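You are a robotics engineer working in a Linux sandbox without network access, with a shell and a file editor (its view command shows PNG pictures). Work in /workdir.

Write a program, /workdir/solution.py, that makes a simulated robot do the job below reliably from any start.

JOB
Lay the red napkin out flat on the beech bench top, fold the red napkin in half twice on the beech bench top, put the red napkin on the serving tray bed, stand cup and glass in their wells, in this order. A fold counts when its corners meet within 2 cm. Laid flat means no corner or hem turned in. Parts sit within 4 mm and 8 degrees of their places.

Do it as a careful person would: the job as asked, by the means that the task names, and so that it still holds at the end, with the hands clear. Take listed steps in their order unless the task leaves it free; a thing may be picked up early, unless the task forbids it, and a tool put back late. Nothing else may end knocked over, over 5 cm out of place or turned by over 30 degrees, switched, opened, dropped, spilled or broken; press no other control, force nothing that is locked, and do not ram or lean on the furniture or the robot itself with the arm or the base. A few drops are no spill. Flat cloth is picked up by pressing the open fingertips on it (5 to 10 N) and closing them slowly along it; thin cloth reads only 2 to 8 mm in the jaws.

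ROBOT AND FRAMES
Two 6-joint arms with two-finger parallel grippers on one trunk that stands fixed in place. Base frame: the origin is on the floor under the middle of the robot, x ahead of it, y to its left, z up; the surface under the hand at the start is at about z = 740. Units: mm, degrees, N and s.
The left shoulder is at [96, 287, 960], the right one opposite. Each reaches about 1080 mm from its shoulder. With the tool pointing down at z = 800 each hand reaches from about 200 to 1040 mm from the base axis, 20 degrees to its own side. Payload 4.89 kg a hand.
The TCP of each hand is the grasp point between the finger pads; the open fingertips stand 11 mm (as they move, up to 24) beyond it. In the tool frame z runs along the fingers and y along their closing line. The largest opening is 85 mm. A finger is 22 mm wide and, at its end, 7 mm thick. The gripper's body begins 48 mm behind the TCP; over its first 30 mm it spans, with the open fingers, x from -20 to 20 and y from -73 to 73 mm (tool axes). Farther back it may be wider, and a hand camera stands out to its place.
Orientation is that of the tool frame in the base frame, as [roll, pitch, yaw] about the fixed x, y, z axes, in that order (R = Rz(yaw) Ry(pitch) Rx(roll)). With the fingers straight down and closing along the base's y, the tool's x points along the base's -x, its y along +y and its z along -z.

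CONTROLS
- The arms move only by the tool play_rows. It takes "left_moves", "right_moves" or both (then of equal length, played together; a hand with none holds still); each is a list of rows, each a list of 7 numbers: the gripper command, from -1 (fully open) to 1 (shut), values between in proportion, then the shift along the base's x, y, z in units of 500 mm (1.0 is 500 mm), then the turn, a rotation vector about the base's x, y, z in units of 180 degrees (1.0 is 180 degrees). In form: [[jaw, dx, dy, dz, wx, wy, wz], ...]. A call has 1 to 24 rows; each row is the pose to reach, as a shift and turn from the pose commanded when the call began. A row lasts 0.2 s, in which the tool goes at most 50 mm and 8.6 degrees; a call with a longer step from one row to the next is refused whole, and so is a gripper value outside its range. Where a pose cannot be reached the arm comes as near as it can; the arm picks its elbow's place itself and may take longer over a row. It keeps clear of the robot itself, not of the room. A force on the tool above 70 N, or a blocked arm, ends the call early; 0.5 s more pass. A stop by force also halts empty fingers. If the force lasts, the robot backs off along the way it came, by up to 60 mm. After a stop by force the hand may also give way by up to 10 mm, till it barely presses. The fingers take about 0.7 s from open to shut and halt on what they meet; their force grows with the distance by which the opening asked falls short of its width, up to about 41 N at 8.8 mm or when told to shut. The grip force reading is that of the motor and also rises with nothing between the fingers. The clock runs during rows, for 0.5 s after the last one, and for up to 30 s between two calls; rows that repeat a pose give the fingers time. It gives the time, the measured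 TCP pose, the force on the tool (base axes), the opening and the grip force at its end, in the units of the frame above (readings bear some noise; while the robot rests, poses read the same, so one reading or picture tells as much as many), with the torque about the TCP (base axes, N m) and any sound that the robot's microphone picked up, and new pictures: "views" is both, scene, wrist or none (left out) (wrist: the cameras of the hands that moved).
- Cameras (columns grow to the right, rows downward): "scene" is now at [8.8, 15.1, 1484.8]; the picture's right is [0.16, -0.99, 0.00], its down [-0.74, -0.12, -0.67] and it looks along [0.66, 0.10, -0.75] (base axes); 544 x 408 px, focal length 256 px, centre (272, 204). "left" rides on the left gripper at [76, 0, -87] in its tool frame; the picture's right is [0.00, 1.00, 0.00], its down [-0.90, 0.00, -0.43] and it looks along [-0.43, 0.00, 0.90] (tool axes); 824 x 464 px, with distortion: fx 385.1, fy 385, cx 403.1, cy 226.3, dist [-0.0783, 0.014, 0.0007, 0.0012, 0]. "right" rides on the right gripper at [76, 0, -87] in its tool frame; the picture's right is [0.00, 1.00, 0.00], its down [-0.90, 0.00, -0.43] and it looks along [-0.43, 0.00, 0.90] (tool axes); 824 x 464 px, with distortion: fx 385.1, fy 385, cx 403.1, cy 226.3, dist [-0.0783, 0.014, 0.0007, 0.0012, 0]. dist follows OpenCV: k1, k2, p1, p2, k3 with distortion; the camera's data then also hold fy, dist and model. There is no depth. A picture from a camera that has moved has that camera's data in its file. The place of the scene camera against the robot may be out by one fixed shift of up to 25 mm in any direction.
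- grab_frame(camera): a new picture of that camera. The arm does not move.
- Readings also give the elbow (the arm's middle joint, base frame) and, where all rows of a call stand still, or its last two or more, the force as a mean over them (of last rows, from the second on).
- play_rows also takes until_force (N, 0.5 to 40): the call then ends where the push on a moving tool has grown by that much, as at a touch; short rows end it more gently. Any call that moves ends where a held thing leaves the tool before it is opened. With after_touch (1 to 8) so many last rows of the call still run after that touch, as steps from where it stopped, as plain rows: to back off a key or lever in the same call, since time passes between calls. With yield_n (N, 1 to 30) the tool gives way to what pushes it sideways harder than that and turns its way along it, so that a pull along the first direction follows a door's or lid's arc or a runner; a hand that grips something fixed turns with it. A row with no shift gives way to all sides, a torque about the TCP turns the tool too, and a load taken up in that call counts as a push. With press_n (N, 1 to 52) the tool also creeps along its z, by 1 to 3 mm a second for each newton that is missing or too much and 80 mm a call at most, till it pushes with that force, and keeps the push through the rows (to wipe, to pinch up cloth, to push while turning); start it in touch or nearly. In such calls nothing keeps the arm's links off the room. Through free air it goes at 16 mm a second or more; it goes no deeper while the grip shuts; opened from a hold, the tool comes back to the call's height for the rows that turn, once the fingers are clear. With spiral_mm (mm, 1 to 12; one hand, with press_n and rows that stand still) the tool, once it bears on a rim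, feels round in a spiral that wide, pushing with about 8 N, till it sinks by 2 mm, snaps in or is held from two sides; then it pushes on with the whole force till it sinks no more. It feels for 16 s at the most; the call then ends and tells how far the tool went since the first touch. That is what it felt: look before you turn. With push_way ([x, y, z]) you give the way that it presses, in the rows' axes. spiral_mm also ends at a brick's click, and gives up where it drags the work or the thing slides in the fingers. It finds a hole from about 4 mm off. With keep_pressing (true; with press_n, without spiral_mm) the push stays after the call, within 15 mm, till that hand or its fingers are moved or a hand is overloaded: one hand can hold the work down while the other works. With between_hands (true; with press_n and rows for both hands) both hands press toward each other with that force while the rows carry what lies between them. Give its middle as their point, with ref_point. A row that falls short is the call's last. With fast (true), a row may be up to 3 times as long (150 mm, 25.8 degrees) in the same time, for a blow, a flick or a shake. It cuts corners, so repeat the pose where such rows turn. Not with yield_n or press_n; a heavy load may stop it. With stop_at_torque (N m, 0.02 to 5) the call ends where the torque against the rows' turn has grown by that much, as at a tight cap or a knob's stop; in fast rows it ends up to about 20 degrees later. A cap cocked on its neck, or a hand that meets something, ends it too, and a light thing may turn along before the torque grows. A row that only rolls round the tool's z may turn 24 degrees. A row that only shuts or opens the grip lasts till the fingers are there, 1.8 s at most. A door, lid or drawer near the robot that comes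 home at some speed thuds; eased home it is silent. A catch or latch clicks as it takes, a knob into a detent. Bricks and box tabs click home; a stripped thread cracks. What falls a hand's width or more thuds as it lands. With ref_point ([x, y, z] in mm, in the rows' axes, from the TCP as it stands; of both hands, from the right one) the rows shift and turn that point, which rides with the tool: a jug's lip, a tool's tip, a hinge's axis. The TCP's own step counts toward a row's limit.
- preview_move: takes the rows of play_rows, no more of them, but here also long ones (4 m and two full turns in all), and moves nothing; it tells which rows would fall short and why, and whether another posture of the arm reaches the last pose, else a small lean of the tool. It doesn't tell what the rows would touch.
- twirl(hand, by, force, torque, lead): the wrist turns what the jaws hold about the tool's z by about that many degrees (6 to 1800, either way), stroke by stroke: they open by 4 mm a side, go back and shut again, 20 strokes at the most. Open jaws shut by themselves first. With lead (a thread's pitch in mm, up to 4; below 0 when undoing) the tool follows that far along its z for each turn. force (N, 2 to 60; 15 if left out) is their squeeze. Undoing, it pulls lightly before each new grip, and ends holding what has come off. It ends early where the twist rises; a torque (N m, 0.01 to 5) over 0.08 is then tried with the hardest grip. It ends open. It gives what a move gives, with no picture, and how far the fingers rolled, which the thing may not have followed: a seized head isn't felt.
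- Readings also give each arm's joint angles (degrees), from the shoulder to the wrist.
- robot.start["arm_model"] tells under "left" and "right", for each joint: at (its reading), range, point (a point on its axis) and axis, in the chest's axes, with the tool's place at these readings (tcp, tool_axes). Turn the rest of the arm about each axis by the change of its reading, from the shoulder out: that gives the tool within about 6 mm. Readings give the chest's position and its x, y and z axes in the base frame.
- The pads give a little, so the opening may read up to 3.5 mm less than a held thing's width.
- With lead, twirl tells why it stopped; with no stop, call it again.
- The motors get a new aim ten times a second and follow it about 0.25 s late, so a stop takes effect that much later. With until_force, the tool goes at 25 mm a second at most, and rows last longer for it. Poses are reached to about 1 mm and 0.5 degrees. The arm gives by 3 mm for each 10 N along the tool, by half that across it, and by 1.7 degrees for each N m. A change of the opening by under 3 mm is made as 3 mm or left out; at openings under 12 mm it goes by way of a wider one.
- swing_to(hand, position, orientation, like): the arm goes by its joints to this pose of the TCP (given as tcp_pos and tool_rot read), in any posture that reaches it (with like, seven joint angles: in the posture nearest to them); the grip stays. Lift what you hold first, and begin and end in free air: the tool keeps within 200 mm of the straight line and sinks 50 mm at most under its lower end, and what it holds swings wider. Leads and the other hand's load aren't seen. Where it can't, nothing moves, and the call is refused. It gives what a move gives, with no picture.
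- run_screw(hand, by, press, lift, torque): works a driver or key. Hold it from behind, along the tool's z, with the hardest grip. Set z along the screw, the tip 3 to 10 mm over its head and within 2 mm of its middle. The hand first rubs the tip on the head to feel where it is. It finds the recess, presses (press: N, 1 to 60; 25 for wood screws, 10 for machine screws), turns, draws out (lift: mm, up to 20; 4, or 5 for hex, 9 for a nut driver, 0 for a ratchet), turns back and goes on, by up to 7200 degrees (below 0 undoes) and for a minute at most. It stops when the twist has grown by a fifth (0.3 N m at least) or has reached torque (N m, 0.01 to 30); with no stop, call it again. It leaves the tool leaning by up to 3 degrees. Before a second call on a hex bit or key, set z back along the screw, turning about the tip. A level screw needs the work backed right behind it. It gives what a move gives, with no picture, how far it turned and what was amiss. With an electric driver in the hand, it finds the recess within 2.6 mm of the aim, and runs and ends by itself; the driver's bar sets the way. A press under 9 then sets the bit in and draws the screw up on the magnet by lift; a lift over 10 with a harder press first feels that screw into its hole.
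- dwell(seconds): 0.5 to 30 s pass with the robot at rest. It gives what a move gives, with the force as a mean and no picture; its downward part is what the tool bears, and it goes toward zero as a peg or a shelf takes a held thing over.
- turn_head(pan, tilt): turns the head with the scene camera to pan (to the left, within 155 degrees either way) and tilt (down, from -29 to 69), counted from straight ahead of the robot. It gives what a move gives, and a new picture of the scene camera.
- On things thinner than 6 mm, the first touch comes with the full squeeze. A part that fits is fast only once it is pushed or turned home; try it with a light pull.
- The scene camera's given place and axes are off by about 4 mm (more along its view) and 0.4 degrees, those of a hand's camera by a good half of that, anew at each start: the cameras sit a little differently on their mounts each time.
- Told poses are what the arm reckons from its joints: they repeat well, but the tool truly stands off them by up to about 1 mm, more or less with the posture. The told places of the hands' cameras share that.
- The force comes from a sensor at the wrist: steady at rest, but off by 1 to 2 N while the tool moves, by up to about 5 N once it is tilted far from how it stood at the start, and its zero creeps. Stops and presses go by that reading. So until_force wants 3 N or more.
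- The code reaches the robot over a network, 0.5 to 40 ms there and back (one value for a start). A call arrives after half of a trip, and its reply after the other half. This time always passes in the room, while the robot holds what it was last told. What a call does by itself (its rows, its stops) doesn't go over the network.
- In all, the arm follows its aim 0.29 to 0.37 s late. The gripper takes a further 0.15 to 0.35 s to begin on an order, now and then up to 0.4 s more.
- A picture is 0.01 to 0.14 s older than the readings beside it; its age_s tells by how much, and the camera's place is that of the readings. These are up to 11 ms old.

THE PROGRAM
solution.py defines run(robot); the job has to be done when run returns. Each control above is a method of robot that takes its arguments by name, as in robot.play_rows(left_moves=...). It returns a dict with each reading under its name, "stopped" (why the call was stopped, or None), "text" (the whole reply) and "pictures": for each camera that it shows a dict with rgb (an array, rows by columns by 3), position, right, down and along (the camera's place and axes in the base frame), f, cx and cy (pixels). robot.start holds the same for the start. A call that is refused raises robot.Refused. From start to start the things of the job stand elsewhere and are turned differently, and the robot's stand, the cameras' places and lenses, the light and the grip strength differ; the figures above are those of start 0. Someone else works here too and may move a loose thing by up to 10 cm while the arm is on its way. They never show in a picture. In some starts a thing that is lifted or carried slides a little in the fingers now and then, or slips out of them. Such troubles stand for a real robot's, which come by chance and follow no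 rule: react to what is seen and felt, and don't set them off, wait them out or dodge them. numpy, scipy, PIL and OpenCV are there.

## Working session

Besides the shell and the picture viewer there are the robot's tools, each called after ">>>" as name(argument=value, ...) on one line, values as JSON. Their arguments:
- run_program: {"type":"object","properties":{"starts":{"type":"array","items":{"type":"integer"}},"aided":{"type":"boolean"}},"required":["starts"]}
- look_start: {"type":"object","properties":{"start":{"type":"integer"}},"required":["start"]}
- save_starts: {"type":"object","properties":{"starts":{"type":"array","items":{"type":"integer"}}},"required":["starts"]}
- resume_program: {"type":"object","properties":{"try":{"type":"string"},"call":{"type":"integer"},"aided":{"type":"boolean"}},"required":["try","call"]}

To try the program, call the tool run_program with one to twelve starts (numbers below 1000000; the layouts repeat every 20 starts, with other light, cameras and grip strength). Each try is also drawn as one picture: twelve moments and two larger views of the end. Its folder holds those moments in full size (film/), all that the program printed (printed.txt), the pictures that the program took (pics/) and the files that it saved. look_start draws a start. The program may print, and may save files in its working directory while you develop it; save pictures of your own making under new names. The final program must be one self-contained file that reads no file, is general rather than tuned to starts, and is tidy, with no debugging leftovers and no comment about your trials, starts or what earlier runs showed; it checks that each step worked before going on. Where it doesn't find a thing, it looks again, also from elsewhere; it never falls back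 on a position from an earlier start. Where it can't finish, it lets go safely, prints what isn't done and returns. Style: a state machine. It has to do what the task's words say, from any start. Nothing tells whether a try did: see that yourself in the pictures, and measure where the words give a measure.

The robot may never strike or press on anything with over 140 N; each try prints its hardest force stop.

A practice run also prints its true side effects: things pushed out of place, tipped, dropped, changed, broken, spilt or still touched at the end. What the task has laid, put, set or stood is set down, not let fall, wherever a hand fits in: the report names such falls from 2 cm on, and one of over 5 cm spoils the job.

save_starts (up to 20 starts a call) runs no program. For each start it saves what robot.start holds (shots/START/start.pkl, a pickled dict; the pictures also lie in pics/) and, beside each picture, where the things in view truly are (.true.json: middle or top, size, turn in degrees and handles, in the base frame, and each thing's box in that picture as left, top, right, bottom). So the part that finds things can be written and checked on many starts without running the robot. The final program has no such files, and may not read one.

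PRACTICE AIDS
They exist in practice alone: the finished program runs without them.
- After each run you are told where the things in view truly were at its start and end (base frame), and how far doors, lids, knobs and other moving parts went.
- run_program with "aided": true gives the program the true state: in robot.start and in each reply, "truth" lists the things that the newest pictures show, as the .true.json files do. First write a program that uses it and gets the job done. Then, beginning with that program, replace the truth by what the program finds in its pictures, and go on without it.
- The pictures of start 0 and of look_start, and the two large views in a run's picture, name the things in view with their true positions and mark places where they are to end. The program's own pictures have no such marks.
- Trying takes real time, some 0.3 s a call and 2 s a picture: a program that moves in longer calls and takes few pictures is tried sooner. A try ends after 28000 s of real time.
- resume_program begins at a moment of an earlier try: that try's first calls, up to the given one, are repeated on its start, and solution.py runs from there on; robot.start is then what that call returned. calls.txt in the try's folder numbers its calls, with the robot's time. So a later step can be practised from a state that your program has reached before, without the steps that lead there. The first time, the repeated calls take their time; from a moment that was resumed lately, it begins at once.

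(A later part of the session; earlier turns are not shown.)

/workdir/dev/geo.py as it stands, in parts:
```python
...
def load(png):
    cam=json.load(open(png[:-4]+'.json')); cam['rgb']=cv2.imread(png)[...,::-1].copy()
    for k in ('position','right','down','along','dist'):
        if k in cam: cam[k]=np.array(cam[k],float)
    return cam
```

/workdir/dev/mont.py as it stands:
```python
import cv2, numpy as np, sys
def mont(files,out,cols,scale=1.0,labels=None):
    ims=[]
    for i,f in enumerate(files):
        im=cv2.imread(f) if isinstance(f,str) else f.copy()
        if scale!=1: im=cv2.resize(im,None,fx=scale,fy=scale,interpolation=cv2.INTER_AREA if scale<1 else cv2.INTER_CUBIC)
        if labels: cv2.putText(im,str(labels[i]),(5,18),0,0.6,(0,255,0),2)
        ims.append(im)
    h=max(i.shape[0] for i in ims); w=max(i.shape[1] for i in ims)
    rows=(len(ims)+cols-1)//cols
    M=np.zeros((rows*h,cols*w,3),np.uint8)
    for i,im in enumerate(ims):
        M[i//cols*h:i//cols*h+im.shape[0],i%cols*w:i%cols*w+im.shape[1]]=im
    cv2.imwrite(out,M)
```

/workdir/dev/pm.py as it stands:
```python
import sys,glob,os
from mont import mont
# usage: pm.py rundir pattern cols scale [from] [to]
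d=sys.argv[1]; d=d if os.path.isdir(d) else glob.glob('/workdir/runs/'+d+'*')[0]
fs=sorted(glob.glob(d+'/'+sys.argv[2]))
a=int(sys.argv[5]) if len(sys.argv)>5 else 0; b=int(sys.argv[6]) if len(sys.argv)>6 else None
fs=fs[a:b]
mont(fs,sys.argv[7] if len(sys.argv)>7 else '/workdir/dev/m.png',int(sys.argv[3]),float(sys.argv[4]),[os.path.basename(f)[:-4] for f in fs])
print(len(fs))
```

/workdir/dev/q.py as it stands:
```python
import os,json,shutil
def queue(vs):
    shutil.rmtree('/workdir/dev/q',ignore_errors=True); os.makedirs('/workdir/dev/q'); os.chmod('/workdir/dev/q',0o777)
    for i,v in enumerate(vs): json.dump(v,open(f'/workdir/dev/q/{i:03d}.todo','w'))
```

View /workdir/dev/m.png

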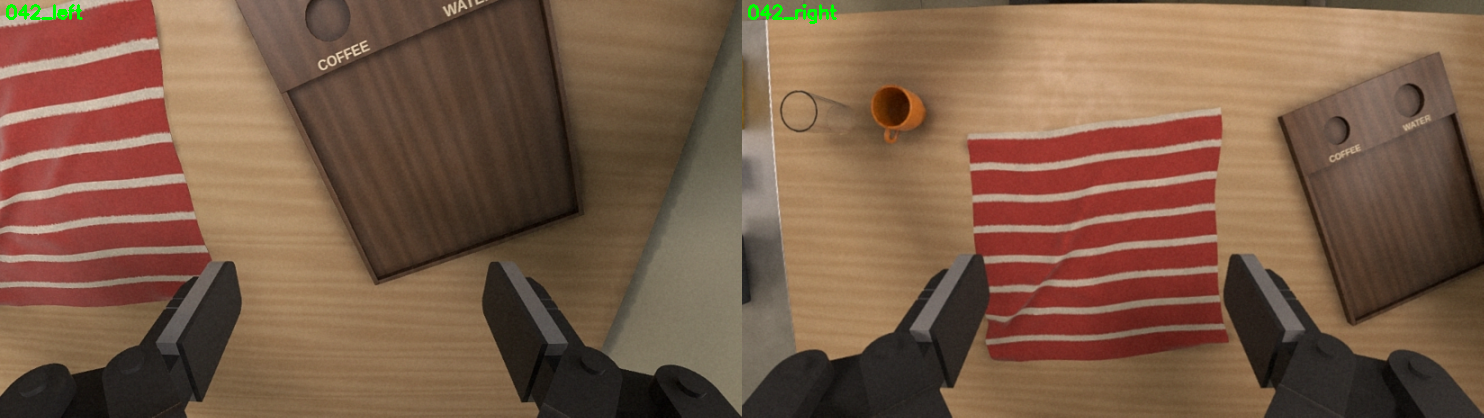

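```bash
mkdir -p /workdir/src; cd /workdir/src
cat > a_motion.py <<'E'
import itertools

import cv2
import numpy as np
from scipy import ndimage, optimize
from scipy.spatial.distance import cdist
from scipy.spatial.transform import Rotation

HANDS = ("left", "right")
SIDE = {"left": 1, "right": -1}
BENCH_Z = 740.0
TIP = 24.0          # from the TCP to the ends of the shut fingers
OPEN = 85.0
UP = np.array([0.0, 0.0, 1.0])


class Setback(Exception):
    """A step did not work; the state machine looks again and decides anew."""


# ------------------------------------------------------------------ geometry

def unit(v):
    v = np.asarray(v, float)
    return v / max(np.linalg.norm(v), 1e-9)


def norm(v):
    return float(np.linalg.norm(v))


def bearing(v):
    return float(np.degrees(np.arctan2(v[1], v[0])))


def heading(degrees):
    return np.array([np.cos(np.radians(degrees)), np.sin(np.radians(degrees))])


def left_of(v):
    return np.array([-v[1], v[0]])


def wrap(degrees, period=360.0):
    return (degrees + period / 2) % period - period / 2


def other(hand):
    return HANDS[hand == "left"]


def pose(xy, height, yaw, lean=(0.0, 0.0)):
    """A hand's pose: where the shut fingertips are (height over the bench), the way its
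    camera faces (the jaws close across it), and the degrees the fingertips swing along x and y."""
    return np.array([xy[0], xy[1], BENCH_Z + height, yaw, lean[0], lean[1]], float)


def shifted(p, xy=(0.0, 0.0), up=0.0):
    return p + [xy[0], xy[1], up, 0, 0, 0]


def at_height(p, height):
    return shifted(p, up=BENCH_Z + height - p[2])


def tool_axes(p):
    c, s = heading(p[3])
    upright = np.array([[-c, -s, 0.0], [-s, c, 0.0], [0.0, 0.0, -1.0]])
    return cv2.Rodrigues(np.radians([p[5], -p[4], 0.0]))[0] @ upright


# ------------------------------------------------------------------ the arms' shape

class Arm:
    """Where the links of one arm stand for a pose of its hand."""
    UPPER, FORE, OFFSET, WRIST, TOOL = 425.0, 392.0, 134.0, 100.0, 242.0

    def __init__(self, hand, p):
        self.side, self.p, self.axes = SIDE[hand], p, tool_axes(p)
        self.base = self.base_of(hand)
        z = self.axes[:, 2]
        self.wrist = p[:3] - (TIP + self.TOOL) * z
        out = (self.wrist - self.base)[:2]
        self.azimuth = bearing(out) + self.side * np.degrees(
            np.arcsin(min(1.0, self.OFFSET / norm(out))))
        c, s = heading(self.azimuth)
        self.ahead, self.across = np.array([c, s, 0.0]), np.array([-s, c, 0.0])
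        self.knuckle = unit([-z[2] * c, -z[2] * s, z[0] * c + z[1] * s])
        end = self.wrist - self.WRIST * self.knuckle - self.base
        self.span = np.array([end @ self.ahead, end[2]])
        roll = bearing([-self.axes[:, 0] @ self.knuckle, self.axes[:, 1] @ -self.knuckle])
        self.roll = p[3] - self.azimuth + wrap(roll - p[3] + self.azimuth)

    @staticmethod
    def base_of(hand):
        return np.array([60.0, 420.0 * SIDE[hand], 960.0])

    def spare_reach(self):
        return min(self.UPPER + self.FORE - 8 - norm(self.span), self.span[0] - 190)

    def is_possible(self):
        return self.spare_reach() >= 0 and abs(self.roll) <= 171

    def spheres(self):
        """Centres and radii of balls that together cover the forearm, wrist, gripper and camera."""
        x, y, z = self.axes.T
        d = min(norm(self.span), self.UPPER + self.FORE)
        rise = bearing(self.span) + np.degrees(np.arccos(np.clip(
            (d * d + self.UPPER ** 2 - self.FORE ** 2) / (2 * d * self.UPPER), -1, 1)))
        c, s = heading(rise)
        elbow = self.base + self.UPPER * (c * self.ahead + s * UP)
        inward = -self.side * self.across
        end = self.base + self.span[0] * self.ahead + self.span[1] * UP
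        joint, tip = end + self.OFFSET * inward, self.p[:3]
        rods = [(elbow, elbow + 150 * inward, 60, 4), (elbow, end, 46, 10),
                (end - 25 * inward, joint, 44, 5), (joint - 25 * self.knuckle, self.wrist, 44, 4),
                (self.wrist - 25 * z, tip - 115 * z, 44, 6),
                (tip - 80 * z - 52 * y, tip - 80 * z + 52 * y, 24, 4),
                (tip - 40 * z - 35 * y, tip - 40 * z + 35 * y, 18, 3),
                (tip - 125 * z + 80 * x - 20 * y, tip - 125 * z + 80 * x + 20 * y, 32, 2)]
        centres = [a + (b - a) * np.linspace(0, 1, n)[:, None] for a, b, _, n in rods]
        return np.vstack(centres), np.concatenate([[r] * n for _, _, r, n in rods])


def clearance(left, right):
    (a, ra), (b, rb) = Arm("left", left).spheres(), Arm("right", right).spheres()
    return float((cdist(a, b) - ra[:, None] - rb).min())


def within_reach(hand, p, most=40.0):
    """The pose itself, or with the fingers swung outward as far as the arm needs to get there."""
    outward = np.r_[0, 0, 0, 0, unit(p[:2] - Arm.base_of(hand)[:2])]
    for swing in np.arange(0.0, most + 1, 4.0):
        if Arm(hand, p + swing * outward).spare_reach() >= 6:
            return p + swing * outward
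    return p


def nearest_yaw(hand, p, period=360.0, prefer=None):
    """The same grip, turned by whole periods so that the wrist stays within its range."""
    middle = Arm(hand, p).azimuth
    yaws = [y for y in p[3] + period * np.arange(-8, 9) if abs(y - middle) <= 162]
    prefer = middle if prefer is None else prefer
    q = p.copy()
    q[3] = min(yaws, key=lambda y: abs(y - prefer)) if yaws else middle + wrap(p[3] - middle)
    return q


# ------------------------------------------------------------------ moving

class Hands:
    """Moves both hands along straight legs, after checking reach and the room between the arms."""
    ROOM = 15.0

    def __init__(self, robot):
        self.robot, self.reading = robot, dict(robot.start)
        self.jaw = {h: self.gap(h) if self.gap(h) > 12 else 0.0 for h in HANDS}

    def call(self, control, **arguments):
        try:
            reply = getattr(self.robot, control)(**arguments)
        except self.robot.Refused as refusal:
            raise Setback(f"refused: {refusal}") from None
        self.reading.update(reply)
        return reply

    def gap(self, hand):
        return self.reading[hand + "_finger_gap"]

    def force(self, hand):
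        return np.array(self.reading[hand + "_force"], float)

    def pose(self, hand):
        axes = Rotation.from_euler("xyz", self.reading[hand + "_tool_rot"], degrees=True).as_matrix()
        z = axes[:, 2]
        lean = unit(z[:2]) * np.degrees(np.arccos(np.clip(-z[2], -1, 1)))
        upright = cv2.Rodrigues(np.radians([-lean[1], lean[0], 0.0]))[0] @ axes
        p = np.r_[self.reading[hand + "_tcp_pos"] + TIP * z, bearing(-upright[:, 0]), lean]
        arm = Arm(hand, p)
        p[3] += wrap(arm.roll) - arm.roll
        return p

    def poses(self):
        return {h: self.pose(h) for h in HANDS}

    def picture(self, camera):
        return Picture(self.call("grab_frame", camera=camera)["pictures"][camera])

    @staticmethod
    def rows(start, ways, step):
        """For each hand the poses, row by row, that lead from start through its waypoints."""
        rows, last = {h: [] for h in ways}, dict(start)
        for goals in zip(*ways.values()):
            changes = {h: goal - last[h] for h, goal in zip(ways, goals)}
            count = int(np.ceil(max(max((norm(c[:3]) + 0.42 * norm(c[4:])) / step,
                                        (abs(c[3]) + norm(c[4:])) / 7.5, 1) for c in changes.values())))
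            for h, change in changes.items():
                rows[h] += [last[h] + change * k / count for k in range(1, count + 1)]
                last[h] = rows[h][-1]
        return rows

    @classmethod
    def is_free(cls, start, ways, step=45.0):
        rows = cls.rows(start, ways, step)
        least = min(cls.ROOM, clearance(start["left"], start["right"]) - 1)
        for poses in zip(*rows.values()):
            now = {**start, **dict(zip(rows, poses))}
            if not all(Arm(h, now[h]).is_possible() for h in rows):
                return False
            if clearance(now["left"], now["right"]) < least:
                return False
        return True

    def play(self, rows, gaps, **options):
        """Plays rows of poses and openings; tells whether a touch ended them."""
        total = len(next(iter(rows.values())))
        for first in range(0, total, 24):
            moves = {}
            for h in rows:
                now = self.pose(h)
                axes = tool_axes(now)
                moves[h + "_moves"] = []
                for p, gap in zip(rows[h][first:first + 24], gaps[h][first:first + 24]):
                    goal = tool_axes(p)
                    shift = (p[:3] - TIP * goal[:, 2]) - (now[:3] - TIP * axes[:, 2])
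                    turn = Rotation.from_matrix(goal @ axes.T).as_rotvec()
                    moves[h + "_moves"].append([1 - 2 * gap / OPEN, *shift / 500, *turn / np.pi])
                    self.jaw[h] = gap
            reply = self.call("play_rows", **moves, **options)
            if reply["stopped"] and "until_force" in options:
                return True
            if reply["stopped"]:
                raise Setback(f"stopped: {reply['stopped']}")
            if any(norm(self.pose(h)[:2] - rows[h][:first + 24][-1][:2]) > 15 for h in rows):
                raise Setback("a hand fell short of its aim")
        return False

    def move(self, ways, step=42.0, gap=None, **options):
        """Takes each hand named in ways through its list of poses."""
        start = self.poses()
        if not self.is_free(start, ways):
            log('NOT FREE', start, ways)  #dev
            raise Setback("the way is out of reach or too near the other arm")
        rows = self.rows(start, ways, step)
        gaps = {h: [self.jaw[h] if gap is None else gap] * len(rows[h]) for h in rows}
        return self.play(rows, gaps, **options)

    def grip(self, hands, openings, **options):
        """Runs the jaws through these openings where the hands stand."""
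        return self.play({h: [self.pose(h)] * len(openings) for h in hands},
                         {h: list(openings) for h in hands}, **options)
E
cat > dev.py <<'E'
import os, json, time
def log(*a):
    with open('log.txt','a') as f, np.printoptions(precision=1,suppress=True,linewidth=200): print(*a,file=f)
def variant():
    d='/workdir/dev/q'
    for f in sorted(os.listdir(d)):
        if f.endswith('.todo'):
            try: os.rename(f'{d}/{f}',f'{d}/{f}.done')
            except OSError: continue
            v=json.load(open(f'{d}/{f}.done')); log('variant',v); return v
    return {}
def thing(H,name='red napkin'):
    tr=H.reading.get('truth')
    if tr is None: return None
    if isinstance(tr,dict): tr=tr['things']
    for t in tr:
        if t['name']==name: return t
def show(H,tag):
    L=H.reading
    log(tag,'t',L['time_s'],*[f"| {h[0]} {H.pose(h).round(1).tolist()} F{L[h+'_force']} gap {L[h+'_finger_gap']} ff {L[h+'_finger_force']}" for h in HANDS])
def truth(H,tag,fresh=True):
    if 'truth' not in H.reading: return
    if fresh: H.call('grab_frame',camera='scene')
    n=thing(H)
    if not n: log('T',tag,None); return
    oc=np.array(n['own_corners']); D=cdist(oc,oc)
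    log('T',tag,'t',H.reading['time_s'],oc.astype(int).tolist(),'open',n['lies_open'],'top',n['top_z'],'pairs',np.sort(D[np.triu_indices(4,1)])[[0,1,5]].round(1))
    return oc
E
cat > /tmp/t.py <<'E'
import pickle,sys
exec(open('/workdir/src/a_motion.py').read())
class R:
    pass
for s in range(0,20,4):
    r=R(); r.start=pickle.load(open(f'/workdir/shots/{s}/start.pkl','rb')); H=Hands(r)
    for h in HANDS:
        p=H.pose(h); a=Arm(h,p); print(p.round(1),round(a.azimuth,1),round(a.roll,1),r.start[h+'_joint angles'],a.spheres()[0][0].round(),r.start[h+'_elbow'],round(a.spare_reach()))
    print(clearance(H.pose('left'),H.pose('right')))
for y in (30,100,-100):
    a=Arm('left',pose((600,200),100,y,(20,10))); print(y,a.azimuth,a.roll)
print('x sep 143',clearance(pose((620,90),0,-170),pose((480,80),0,0)),'y sep 143',clearance(pose((650,160),0,-90),pose((650,17),0,90)), clearance(pose((650,-180),0,-90),pose((650,-323),0,90)))
print('x sep 320',clearance(pose((829,102),0,-170),pose((490,82),0,0)),clearance(pose((829,102),0,0),pose((490,82),0,0)),clearance(pose((505,-270),0,0),pose((835,-270),0,0)))
import time; t=time.time()
for i in range(200): clearance(pose((829,102),0,-170),pose((490,82),0,0))
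print((time.time()-t)/200)
E
python3 /tmp/t.py
```

```text
[ 653.4  440.3 1016.    -0.     0.     0. ] 15.0 -15.0 [-15.0, 13.2, 0.0, 90.3, 103.5, 90.0, -15.0] [ 154.  445. 1374.] [156.2, 437.8, 1374.0] 232
[ 551.3 -101.3 1052.9   -0.     0.     0. ] 19.7 -19.7 [19.7, 11.2, 0.0, 87.4, 98.6, 90.0, 19.7] [ 138. -392. 1377.] [134.9, -385.8, 1377.0] 218
402.8655897271381
[ 654.7  387.5 1032.5    0.     0.    -0. ] 9.9 -9.9 [-9.9, 13.0, 0.0, 88.1, 101.1, 90.0, -9.9] [ 154.  436. 1374.] [155.8, 429.8, 1374.1] 221
[ 6.192e+02 -8.580e+01  9.851e+02  0.000e+00 -0.000e+00  1.000e-01] 19.0 -19.0 [19.0, 22.0, 0.0, 83.2, 105.3, 89.9, 18.9] [ 210. -368. 1354.] [207.9, -362.0, 1354.0] 198
326.1031544586841
[637.2 150.9 959.2   0.    0.   -0. ] -12.8 12.8 [12.9, 21.1, 0.0, 88.4, 109.6, 90.0, 12.9] [ 209.  386. 1356.] [208.1, 378.9, 1356.0] 223
[ 6.3130e+02 -3.2840e+02  1.0245e+03  1.0000e-01  0.0000e+00 -0.0000e+00] -4.3 4.4 [-4.3, 10.9, 0.0, 91.9, 102.7, 90.0, -4.4] [ 140. -426. 1377.] [141.0, -419.1, 1377.0] 240
332.9857328276747
[ 5.4120e+02  1.4580e+02  1.0016e+03  0.0000e+00  0.0000e+00 -1.0000e-01] -15.6 15.6 [15.7, 8.3, 0.0, 98.4, 106.8, 89.9, 15.6] [ 120.  403. 1380.] [116.9, 397.1, 1381.0] 247
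[ 4.8800e+02 -2.7570e+02  1.0428e+03  0.0000e+00  1.0000e-01  1.0000e-01] 1.3 -1.3 [1.3, -7.3, 0.0, 108.0, 100.8, 89.9, 1.3] [   6. -421. 1382.] [6.1, -414.0, 1381.9] 141
276.75931912410226
[ 6.1320e+02  3.6550e+02  1.0071e+03 -1.0000e-01  0.0000e+00  0.0000e+00] 8.3 -8.4 [-8.3, 8.5, 0.0, 97.5, 105.9, 90.0, -8.5] [ 122.  429. 1380.] [123.0, 422.0, 1379.9] 249
[ 669.4 -280.5  984.3   -0.    -0.    -0. ] 0.5 -0.5 [0.5, 18.5, 0.0, 88.2, 106.7, 90.0, 0.5] [ 195. -419. 1363.] [194.9, -411.9, 1363.0] 222
431.9805610997786
30 -15.66915192526433 43.45078034938105
100 -15.66915192526433 113.45078034938105
-100 -15.66915192526433 -86.54921965061895
x sep 143 -33.652792095775084 y sep 143 55.0 55.0
x sep 320 104.72151779941822 104.72151779941822 82.07074471839474
0.00035695552825927736
```

```bash
cd /workdir/src
cat > x_common.py <<'E'
class Picture:
    def __init__(s,d): s.d=d
def pinch(H,spots,opening,force,dg=15,z=5):
    H.move({h:[at_height(p,45),at_height(p,z)] for h,p in spots.items()},gap=opening)
    H.grip(list(spots),[opening]*5+list(np.arange(opening,11,-dg)[1:])+[0,0],press_n=force)
    show(H,'pinched')
def go(H,goals,height=150):
    P=H.poses()
    H.move({h:[at_height(P[h],max(height,P[h][2]-BENCH_Z)),at_height(g,height)] for h,g in goals.items()})
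def spots_of(a,b,inset):
    u=unit(a-b); return a-u*inset,b+u*inset,u
def lay(H,hands,d,v,back,views=None):
    P={h:H.pose(h) for h in hands}; hang=v.get('hang',205); run=v.get('run',200); tilt=v.get('tilt',30)
    H.move({h:[shifted(at_height(P[h],hang*.6),-d*back*.3),shifted(at_height(P[h],hang),-d*back)] for h in hands},step=30)
    truth(H,'hang')
    H.move({h:[shifted(at_height(P[h],z),d*(s-back))+np.r_[0,0,0,0,-d*a*tilt] for s,z,a in ((15,170,0),(run-30,28,1),(run,v.get('end',10),1))] for h in hands},step=v.get('step',25))
    truth(H,'held')
    H.move({h:[shifted(H.pose(h),up=6)] for h in hands},gap=v.get('rel',30))
    H.move({h:[H.pose(h)-np.r_[tool_axes(H.pose(h))[:,2]*90,0,0,0]] for h in hands},views='wrist')
    return truth(H,'off')
E
cat > x_f1.py <<'E'
def run(robot):
    v=variant(); H=Hands(robot); oc=truth(H,'start')[:,:2]
    far,near,u=spots_of((oc[1]+oc[2])/2,(oc[0]+oc[3])/2,14); d=left_of(u)*v['d1']
    far=far+d*v['bias1']; near=near+d*v['bias1']
    sp={'left':pose(far,0,bearing(u)),'right':pose(near,0,bearing(u))}
    H.move({'right':[pose(near-[0,100],250,0)]}); go(H,sp)
    pinch(H,sp,50,9)
    oc=lay(H,HANDS,d,v,110)[:,:2]
    A=(oc[1]+oc[2])/2; B=(oc[0]+oc[3])/2; M=(A+B)/2; u=unit(A-B); d=left_of(u)*v['d1']
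    a,b=M+d*172,M
    if a[1]<b[1]: a,b=b,a
    a,b,w=spots_of(a,b,v.get('in2',16)); e=u*v['d2']; a=a+e*v['bias2']; b=b+e*v['bias2']
    sp={'left':pose(a,0,bearing(-w)),'right':pose(b,0,bearing(w))}
    H.move({'left':[pose(a+[0,150],150,-45)],'right':[pose(b-[0,150],150,45)]}); go(H,sp)
    pinch(H,sp,v['gap2'],10)
    oc=lay(H,HANDS,e,v,110)[:,:2]
    H.move({'left':[pose([550,450],250,0)],'right':[pose(oc.mean(0)+e*87,230,0,(-20,0))]},gap=85,views='wrist')
E
cat a_motion.py dev.py x_common.py x_f1.py > ../solution.py
cd ../dev; python3 -c "
from q import queue
queue([dict(d1=1,bias1=0,d2=-1,bias2=0,gap2=60,tilt=25)])"
```

```text
(no output)
```

>>> resume_program(try="006_start9", call=30, aided=true)

```text
start 9: the program crashed; ended at 86 s after 2 calls; force stops 0; side effects: none; picture: runs/016_start9/film.png
truly, at the start (base frame, mm): red napkin middle [718.0, -240.0, 748.0], its own corners [[676.0, -117.0, 741.0], [771.0, -291.0, 758.0], [730.0, -193.0, 755.0], [845.0, -234.0, 749.0]], 36% lying open; beech bench top top [730.0, 200.0, 740.0], turned 90.0 degrees; serving tray bed top [629.0, 534.0, 746.0], turned 112.0 degrees; serving tray middle [590.0, 518.0, 747.0], turned 112.0 degrees; orange demitasse cup middle [486.0, -177.0, 767.0], turned 161.0 degrees; small water glass middle [481.0, -285.0, 778.0], turned 95.0 degrees; almond cookie box middle [435.0, -470.0, 759.0], turned -3.0 degrees; shipping label middle [675.0, -525.0, 815.0], turned -90.0 degrees
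truly, at the end (base frame, mm): red napkin middle [668.0, 87.0, 741.0], its own corners [[473.0, 258.0, 741.0], [814.0, 275.0, 741.0], [844.0, -71.0, 741.0], [507.0, -95.0, 741.0]], 96% lying open; beech bench top top [730.0, 200.0, 740.0], turned 90.0 degrees; serving tray bed top [629.0, 534.0, 746.0], turned 112.0 degrees; serving tray middle [590.0, 518.0, 747.0], turned 112.0 degrees; orange demitasse cup middle [486.0, -177.0, 767.0], turned 161.0 degrees; small water glass middle [481.0, -285.0, 778.0], turned 95.0 degrees
Traceback (most recent call last):
  File "solution.py", line 305, in run
    H.move({'right':[pose(near-[0,100],250,0)]}); go(H,sp)
    ~~~~~~^^^^^^^^^^^^^^^^^^^^^^^^^^^^^^^^^^^^^^
  File "solution.py", line 246, in move
    return self.play(rows, gaps, **options)
           ~~~~~~~~~^^^^^^^^^^^^^^^^^^^^^^^
  File "solution.py", line 229, in play
    reply = self.call("play_rows", **moves, **options)
  File "solution.py", line 163, in call
    raise Setback(f"refused: {refusal}") from None
<run_path>.Setback: refused: -1.0023529411764707 is not a number from -1 to 1
```

```bash
cd /workdir/dev; cat ../runs/016*/log.txt | cut -c1-250; python3 pm.py 016 'pics/*[lr][ei]*t.png' 2 0.8 -6
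```

```text
variant {'d1': 1, 'bias1': 0, 'd2': -1, 'bias2': 0, 'gap2': 60, 'tilt': 25}
T start t 86.2 [[473, 258, 741], [814, 275, 741], [844, -71, 741], [507, -95, 741]] open 0.96 top 755.0 pairs [337.9 341.4 495.9]
2
```

```bash
cd /workdir/src; sed -i 's/self.jaw = {h: self.gap(h) if self.gap(h) > 12 else 0.0 for h in HANDS}/self.jaw = {h: min(self.gap(h), OPEN) if self.gap(h) > 12 else 0.0 for h in HANDS}/' a_motion.py
cat a_motion.py dev.py x_common.py x_f1.py > ../solution.py
cd ../dev; python3 -c "
from q import queue
queue([dict(d1=1,bias1=0,d2=-1,bias2=0,gap2=60,tilt=25)])"
```

```text
(no output)
```

>>> resume_program(try="006_start9", call=30, aided=true)

```text
start 9: the program ran to its end; ended at 142 s after 24 calls; force stops 0; side effects: none; picture: runs/017_start9/film.png
truly, at the start (base frame, mm): red napkin middle [718.0, -240.0, 748.0], its own corners [[676.0, -117.0, 741.0], [771.0, -291.0, 758.0], [730.0, -193.0, 755.0], [845.0, -234.0, 749.0]], 36% lying open; beech bench top top [730.0, 200.0, 740.0], turned 90.0 degrees; serving tray bed top [629.0, 534.0, 746.0], turned 112.0 degrees; serving tray middle [590.0, 518.0, 747.0], turned 112.0 degrees; orange demitasse cup middle [486.0, -177.0, 767.0], turned 161.0 degrees; small water glass middle [481.0, -285.0, 778.0], turned 95.0 degrees; almond cookie box middle [435.0, -470.0, 759.0], turned -3.0 degrees; shipping label middle [675.0, -525.0, 815.0], turned -90.0 degrees
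truly, at the end (base frame, mm): red napkin middle [651.0, 122.0, 747.0], its own corners [[713.0, 96.0, 741.0], [773.0, 135.0, 753.0], [726.0, 21.0, 743.0], [688.0, 20.0, 749.0]], 31% lying open; beech bench top top [730.0, 200.0, 740.0], turned 90.0 degrees; serving tray bed top [629.0, 534.0, 746.0], turned 112.0 degrees; serving tray middle [590.0, 518.0, 747.0], turned 112.0 degrees; orange demitasse cup middle [486.0, -177.0, 767.0], turned 161.0 degrees; small water glass middle [481.0, -285.0, 778.0], turned 95.0 degrees
```

```bash
cd /workdir/dev; cat ../runs/017*/log.txt | cut -c1-250; python3 pm.py 017 'pics/*[lr][ei]*t.png' 2 0.8 -6
```

```text
variant {'d1': 1, 'bias1': 0, 'd2': -1, 'bias2': 0, 'gap2': 60, 'tilt': 25}
T start t 86.2 [[473, 258, 741], [814, 275, 741], [844, -71, 741], [507, -95, 741]] open 0.96 top 755.0 pairs [337.9 341.4 495.9]
pinched t 106.0 | l [816.1, 100.7, 740.8, 3.6, -0.0, 0.1] F[-2.0, -0.9, 10.4] gap 1.9 ff 11.5 | r [504.6, 82.9, 742.0, 3.5, 0.3, 0.5] F[1.3, 1.3, 8.3] gap 1.9 ff 14.1
T hang t 109.3 [[485, -29, 781], [835, -1, 777], [842, 5, 783], [501, -23, 777]] open 0.1 top 954.0 pairs [ 11.   17.5 358.6]
T held t 113.5 [[481, 13, 741], [836, 31, 748], [847, 34, 742], [496, 10, 747]] open 0.51 top 764.0 pairs [ 12.9  16.4 366.6]
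T off t 116.3 [[481, 13, 741], [836, 31, 748], [847, 34, 742], [496, 10, 747]] open 0.52 top 759.0 pairs [ 12.9  16.4 366.6]
pinched t 128.8 | l [656.7, 177.3, 741.8, -86.8, 0.6, -0.2] F[-0.1, -0.9, 10.2] gap 8.0 ff 18.6 | r [664.6, 38.3, 742.7, 93.3, -0.0, 0.2] F[-1.6, 1.2, 10.1] gap 10.4 ff 37.6
T hang t 131.2 [[725, 104, 741], [780, 119, 741], [781, 31, 781], [789, 22, 791]] open 0.09 top 953.0 pairs [ 15.7  57.  115.4]
T held t 134.5 [[713, 96, 741], [773, 135, 753], [726, 21, 742], [686, 21, 750]] open 0.3 top 769.0 pairs [ 40.8  72.6 143.4]
T off t 137.3 [[713, 96, 741], [773, 135, 753], [726, 21, 743], [688, 20, 749]] open 0.31 top 767.0 pairs [ 38.5  72.6 143.1]
6
```

View /workdir/dev/m.png

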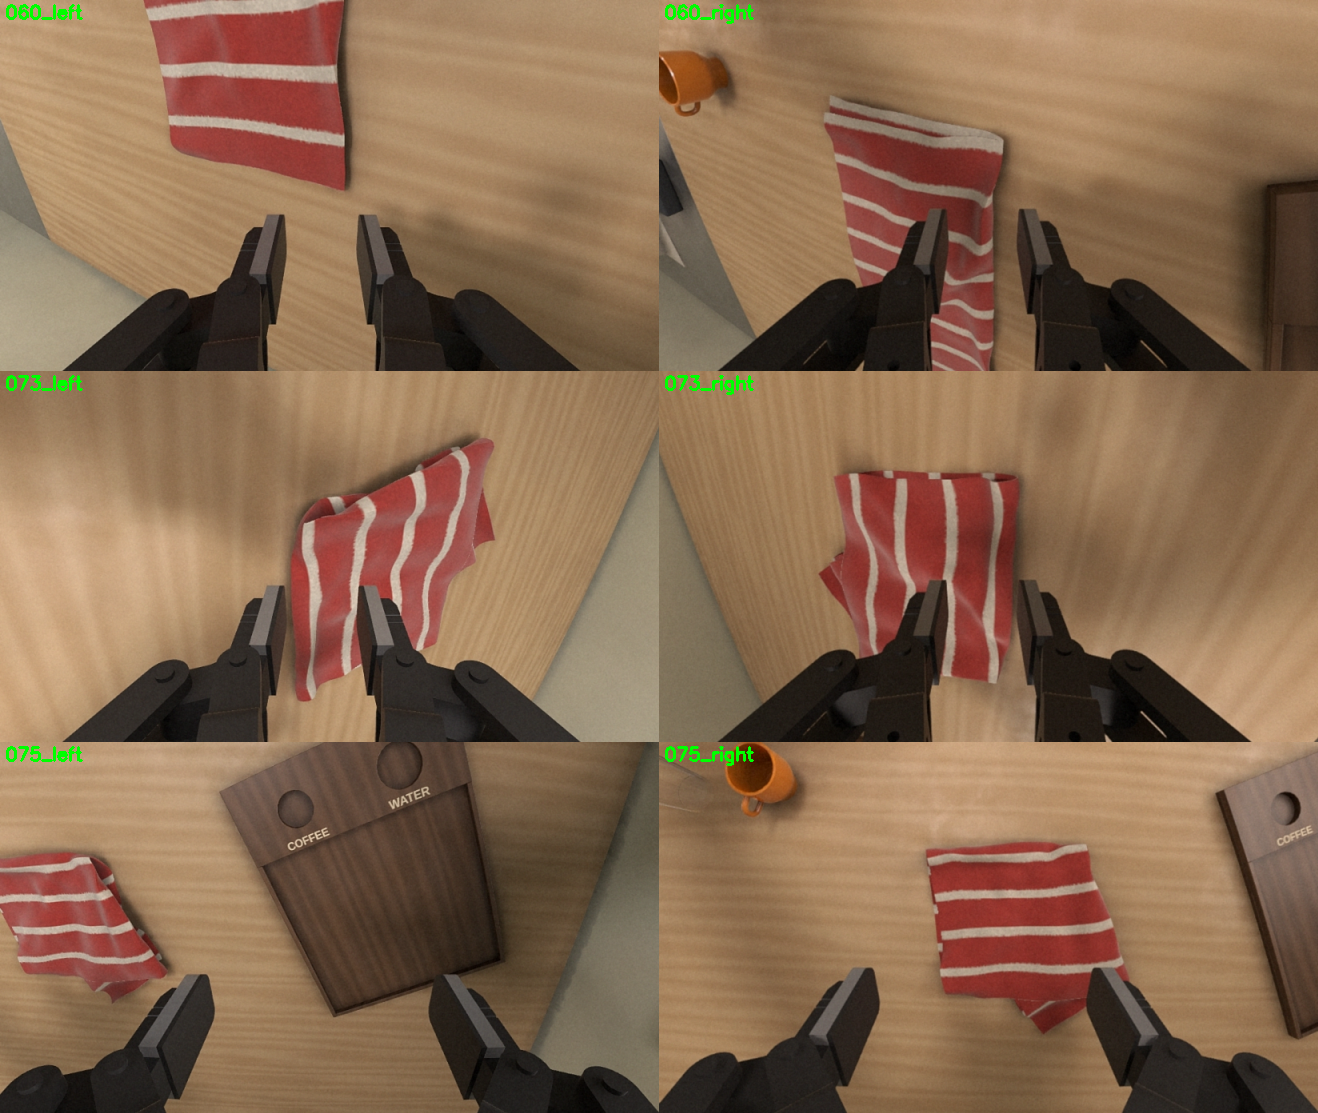

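```bash
cd /workdir/src; sed -n 30,50p ../runs/017*/calls.txt | tr '\n' ';'
cat > x_p1.py <<'E'
def run(robot):
    v=variant(); H=Hands(robot); oc=truth(H,'start')[:,:2]
    A=(oc[1]+oc[2])/2; B=(oc[0]+oc[3])/2; M=(A+B)/2; u=unit(A-B); d=left_of(u)
    H.move({'left':[pose([650,450],200,0)]})
    for t in v['tests']:
        p=pose(M+d*t['inset']+u*t.get('x',0),0,bearing(d),d*t.get('pitch',0)); g=t['gap']
        go(H,{'right':p},80)
        H.move({'right':[at_height(p,4)]},gap=g)
        H.grip(['right'],[g]*6,press_n=t['force'],views='wrist'); show(H,'pressed')
        for gs in t['gs']:
            H.grip(['right'],gs,press_n=t['force'],views='wrist'); show(H,'closing')
        H.move({'right':[at_height(p,45)]},views='wrist'); show(H,'up')
        H.move({'right':[at_height(p,5)]})
        H.grip(['right'],[0,0,0,0,20,40,g,g],press_n=5)
        H.move({'right':[at_height(p,80)]},views='wrist'); truth(H,'after')
E
cat a_motion.py dev.py x_common.py x_p1.py > ../solution.py
cd ../dev; python3 -c "
from q import queue
queue([dict(tests=[dict(inset=16,gap=60,force=10,gs=[[60,50,40],[30,20],[0,0]]),dict(inset=16,gap=60,force=5,gs=[[60,50,40],[30,20],[0,0]])])])"
```

```text
30 86.2 s play_rows;31 86.2 s grab_frame;32 88.1 s play_rows;33 91.9 s play_rows;34 93.3 s play_rows;35 106.0 s play_rows;36 109.3 s play_rows;37 109.3 s grab_frame;38 113.5 s play_rows;39 113.5 s grab_frame;40 115.0 s play_rows;41 116.3 s play_rows;42 116.3 s grab_frame;43 119.0 s play_rows;44 121.4 s play_rows;45 122.9 s play_rows;46 128.8 s play_rows;47 131.2 s play_rows;48 131.3 s grab_frame;49 134.5 s play_rows;50 134.6 s grab_frame;
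```

>>> resume_program(try="017_start9", call=43, aided=true)

```text
start 9: the program ran to its end; ended at 154 s after 24 calls; force stops 0; side effects: none; picture: runs/018_start9/film.png
truly, at the start (base frame, mm): red napkin middle [718.0, -240.0, 748.0], its own corners [[676.0, -117.0, 741.0], [771.0, -291.0, 758.0], [730.0, -193.0, 755.0], [845.0, -234.0, 749.0]], 36% lying open; beech bench top top [730.0, 200.0, 740.0], turned 90.0 degrees; serving tray bed top [629.0, 534.0, 746.0], turned 112.0 degrees; serving tray middle [590.0, 518.0, 747.0], turned 112.0 degrees; orange demitasse cup middle [486.0, -177.0, 767.0], turned 161.0 degrees; small water glass middle [481.0, -285.0, 778.0], turned 95.0 degrees; almond cookie box middle [435.0, -470.0, 759.0], turned -3.0 degrees; shipping label middle [675.0, -525.0, 815.0], turned -90.0 degrees
truly, at the end (base frame, mm): red napkin middle [658.0, 85.0, 745.0], its own corners [[512.0, -16.0, 741.0], [788.0, -4.0, 741.0], [787.0, -14.0, 741.0], [533.0, -19.0, 747.0]], 46% lying open; beech bench top top [730.0, 200.0, 740.0], turned 90.0 degrees; serving tray bed top [629.0, 534.0, 746.0], turned 112.0 degrees; serving tray middle [590.0, 518.0, 747.0], turned 112.0 degrees; orange demitasse cup middle [486.0, -177.0, 767.0], turned 161.0 degrees; small water glass middle [481.0, -285.0, 778.0], turned 95.0 degrees
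```

```bash
cd /workdir/dev; cat ../runs/018*/log.txt | sed 's/| l .*| r/r/' | cut -c1-200; python3 - <<'E'
import glob,cv2
from mont import mont
fs=sorted(glob.glob('../runs/018*/pics/*right.png'))[-12:]
mont([cv2.imread(f)[100:400,200:600] for f in fs],'m.png',3,1.2,[f[-13:-4] for f in fs])
E
```

```text
variant {'tests': [{'inset': 16, 'gap': 60, 'force': 10, 'gs': [[60, 50, 40], [30, 20], [0, 0]]}, {'inset': 16, 'gap': 60, 'force': 5, 'gs': [[60, 50, 40], [30, 20], [0, 0]]}]}
T start t 119.0 [[481, 13, 741], [836, 31, 748], [847, 34, 742], [496, 10, 747]] open 0.52 top 759.0 pairs [ 12.9  16.4 366.6]
pressed t 126.7 r [664.2, 38.0, 737.0, 93.2, 0.0, -0.1] F[-1.2, -1.4, 10.3] gap 60.8 ff 2.7
closing t 128.8 r [665.0, 38.8, 740.8, 93.2, -0.0, 0.1] F[-0.7, 1.1, 10.4] gap 40.0 ff 2.4
closing t 130.5 r [665.2, 38.8, 742.5, 93.2, -0.0, 0.1] F[0.3, -0.5, 10.4] gap 18.9 ff 3.0
closing t 132.8 r [664.2, 38.6, 742.5, 93.2, 0.1, 0.1] F[0.0, -1.1, 10.3] gap 9.9 ff 40.9
up t 133.9 r [663.6, 37.5, 779.5, 93.2, -0.1, 0.1] F[0.2, 0.0, -0.1] gap 9.9 ff 40.1
T after t 138.9 [[499, -3, 741], [818, 14, 741], [817, 4, 741], [523, -10, 747]] open 0.49 top 766.0 pairs [ 10.   25.7 319.5]
pressed t 142.9 r [664.4, 38.6, 737.0, 93.2, 0.1, -0.3] F[-1.0, -0.7, 5.9] gap 60.0 ff 1.4
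closing t 144.7 r [664.9, 39.1, 741.3, 93.2, 0.4, -0.1] F[0.9, -0.3, 6.3] gap 38.4 ff 1.7
closing t 146.6 r [664.8, 38.9, 742.9, 93.2, 0.1, 0.0] F[1.1, -0.2, 6.0] gap 18.9 ff 0.7
closing t 148.3 r [664.9, 39.1, 743.2, 93.1, 0.5, 0.2] F[1.2, -0.5, 5.4] gap 9.9 ff 39.5
up t 149.4 r [663.5, 37.7, 782.3, 93.6, -0.3, -0.3] F[0.2, -0.4, 0.0] gap 9.6 ff 38.7
T after t 154.2 [[512, -16, 741], [788, -4, 741], [787, -14, 741], [533, -19, 747]] open 0.46 top 775.0 pairs [ 10.   22.  276.3]
```

View /workdir/dev/m.png

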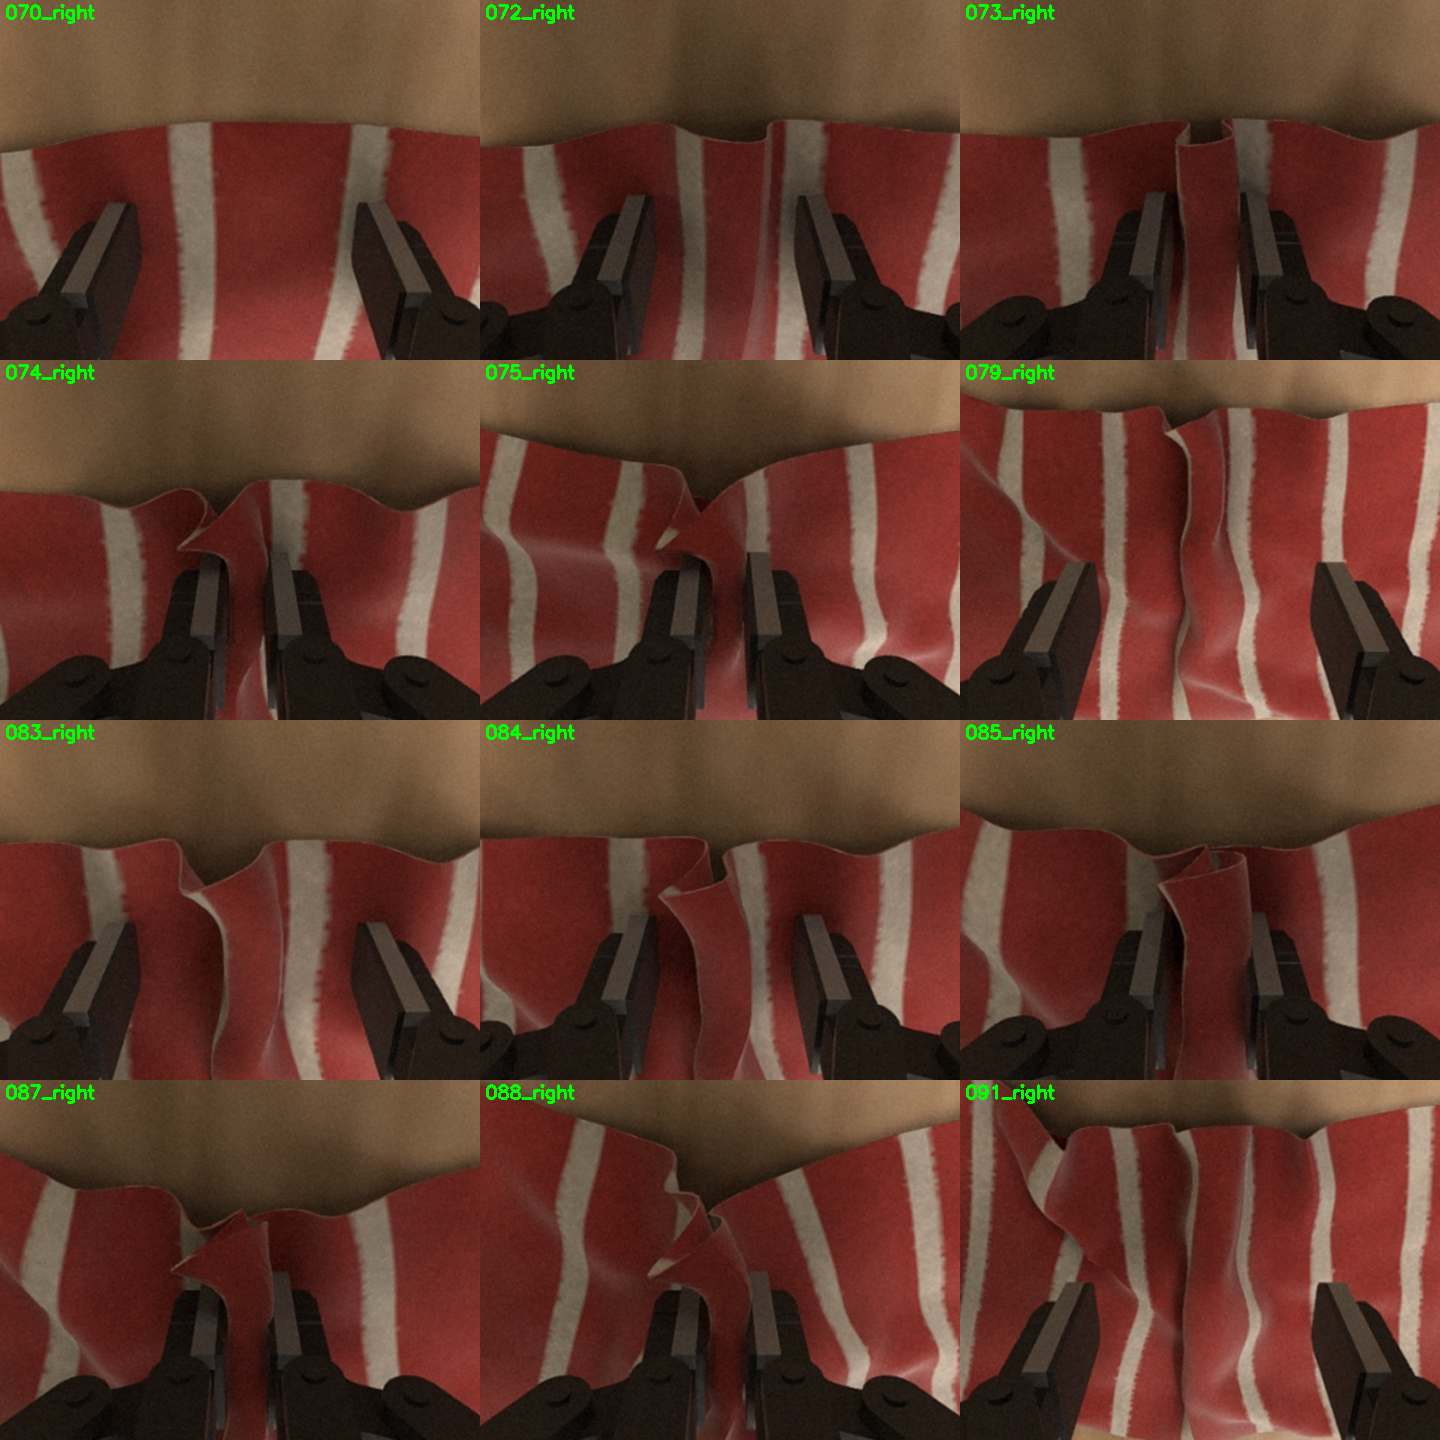

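```bash
cd /workdir/src
cat > x_p2.py <<'E'
def run(robot):
    v=variant(); H=Hands(robot); oc=truth(H,'start')[:,:2]
    A=(oc[1]+oc[2])/2; B=(oc[0]+oc[3])/2; M=(A+B)/2; u=unit(A-B); d=left_of(u)
    H.move({'left':[pose([650,450],200,0)]})
    for t in v['tests']:
        p=pose(oc[3]+d*t['at'][1]+u*t['at'][0],0,bearing(d)); s=u*t['by'][0]+d*t['by'][1]
        go(H,{'right':p},40)
        H.move({'right':[at_height(p,6)]},gap=0)
        if t['force']:
            H.grip(['right'],[0]*6,press_n=t['force']); show(H,'pressed')
            H.move({'right':[shifted(H.pose('right'),s)]},step=3,press_n=t['force']); show(H,'slid')
        else:
            H.move({'right':[at_height(p,t['z'])]*2}); show(H,'low')
            H.move({'right':[shifted(at_height(p,t['z']),s)]},step=3); show(H,'slid')
        H.move({'right':[at_height(H.pose('right'),40)]}); o=truth(H,str(t))[:,:2]; log('   moved',(o-oc).tolist()); oc=o
E
cat a_motion.py dev.py x_common.py x_p2.py > ../solution.py
cd ../dev; python3 -c "
from q import queue
queue([dict(tests=[dict(at=(22,22),by=(0,-12),force=0,z=4),dict(at=(22,22),by=(-12,0),force=2),dict(at=(22,22),by=(0,-12),force=2),dict(at=(22,22),by=(12,0),force=6),dict(at=(22,22),by=(0,12),force=6),dict(at=(30,30),by=(-12,0),force=12),dict(at=(30,30),by=(0,-12),force=20),dict(at=(15,15),by=(-12,0),force=0,z=3)])])"
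```

```text
(no output)
```

>>> resume_program(try="017_start9", call=43, aided=true)

```text
start 9: the program ran to its end; ended at 171 s after 50 calls; force stops 0; side effects: none; picture: runs/019_start9/film.png
truly, at the start (base frame, mm): red napkin middle [718.0, -240.0, 748.0], its own corners [[676.0, -117.0, 741.0], [771.0, -291.0, 758.0], [730.0, -193.0, 755.0], [845.0, -234.0, 749.0]], 36% lying open; beech bench top top [730.0, 200.0, 740.0], turned 90.0 degrees; serving tray bed top [629.0, 534.0, 746.0], turned 112.0 degrees; serving tray middle [590.0, 518.0, 747.0], turned 112.0 degrees; orange demitasse cup middle [486.0, -177.0, 767.0], turned 161.0 degrees; small water glass middle [481.0, -285.0, 778.0], turned 95.0 degrees; almond cookie box middle [435.0, -470.0, 759.0], turned -3.0 degrees; shipping label middle [675.0, -525.0, 815.0], turned -90.0 degrees
truly, at the end (base frame, mm): red napkin middle [642.0, 91.0, 742.0], its own corners [[456.0, 1.0, 741.0], [813.0, 18.0, 749.0], [823.0, 21.0, 742.0], [470.0, -5.0, 744.0]], 53% lying open; beech bench top top [730.0, 200.0, 740.0], turned 90.0 degrees; serving tray bed top [629.0, 534.0, 746.0], turned 112.0 degrees; serving tray middle [590.0, 518.0, 747.0], turned 112.0 degrees; orange demitasse cup middle [486.0, -177.0, 767.0], turned 161.0 degrees; small water glass middle [481.0, -285.0, 778.0], turned 95.0 degrees
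```

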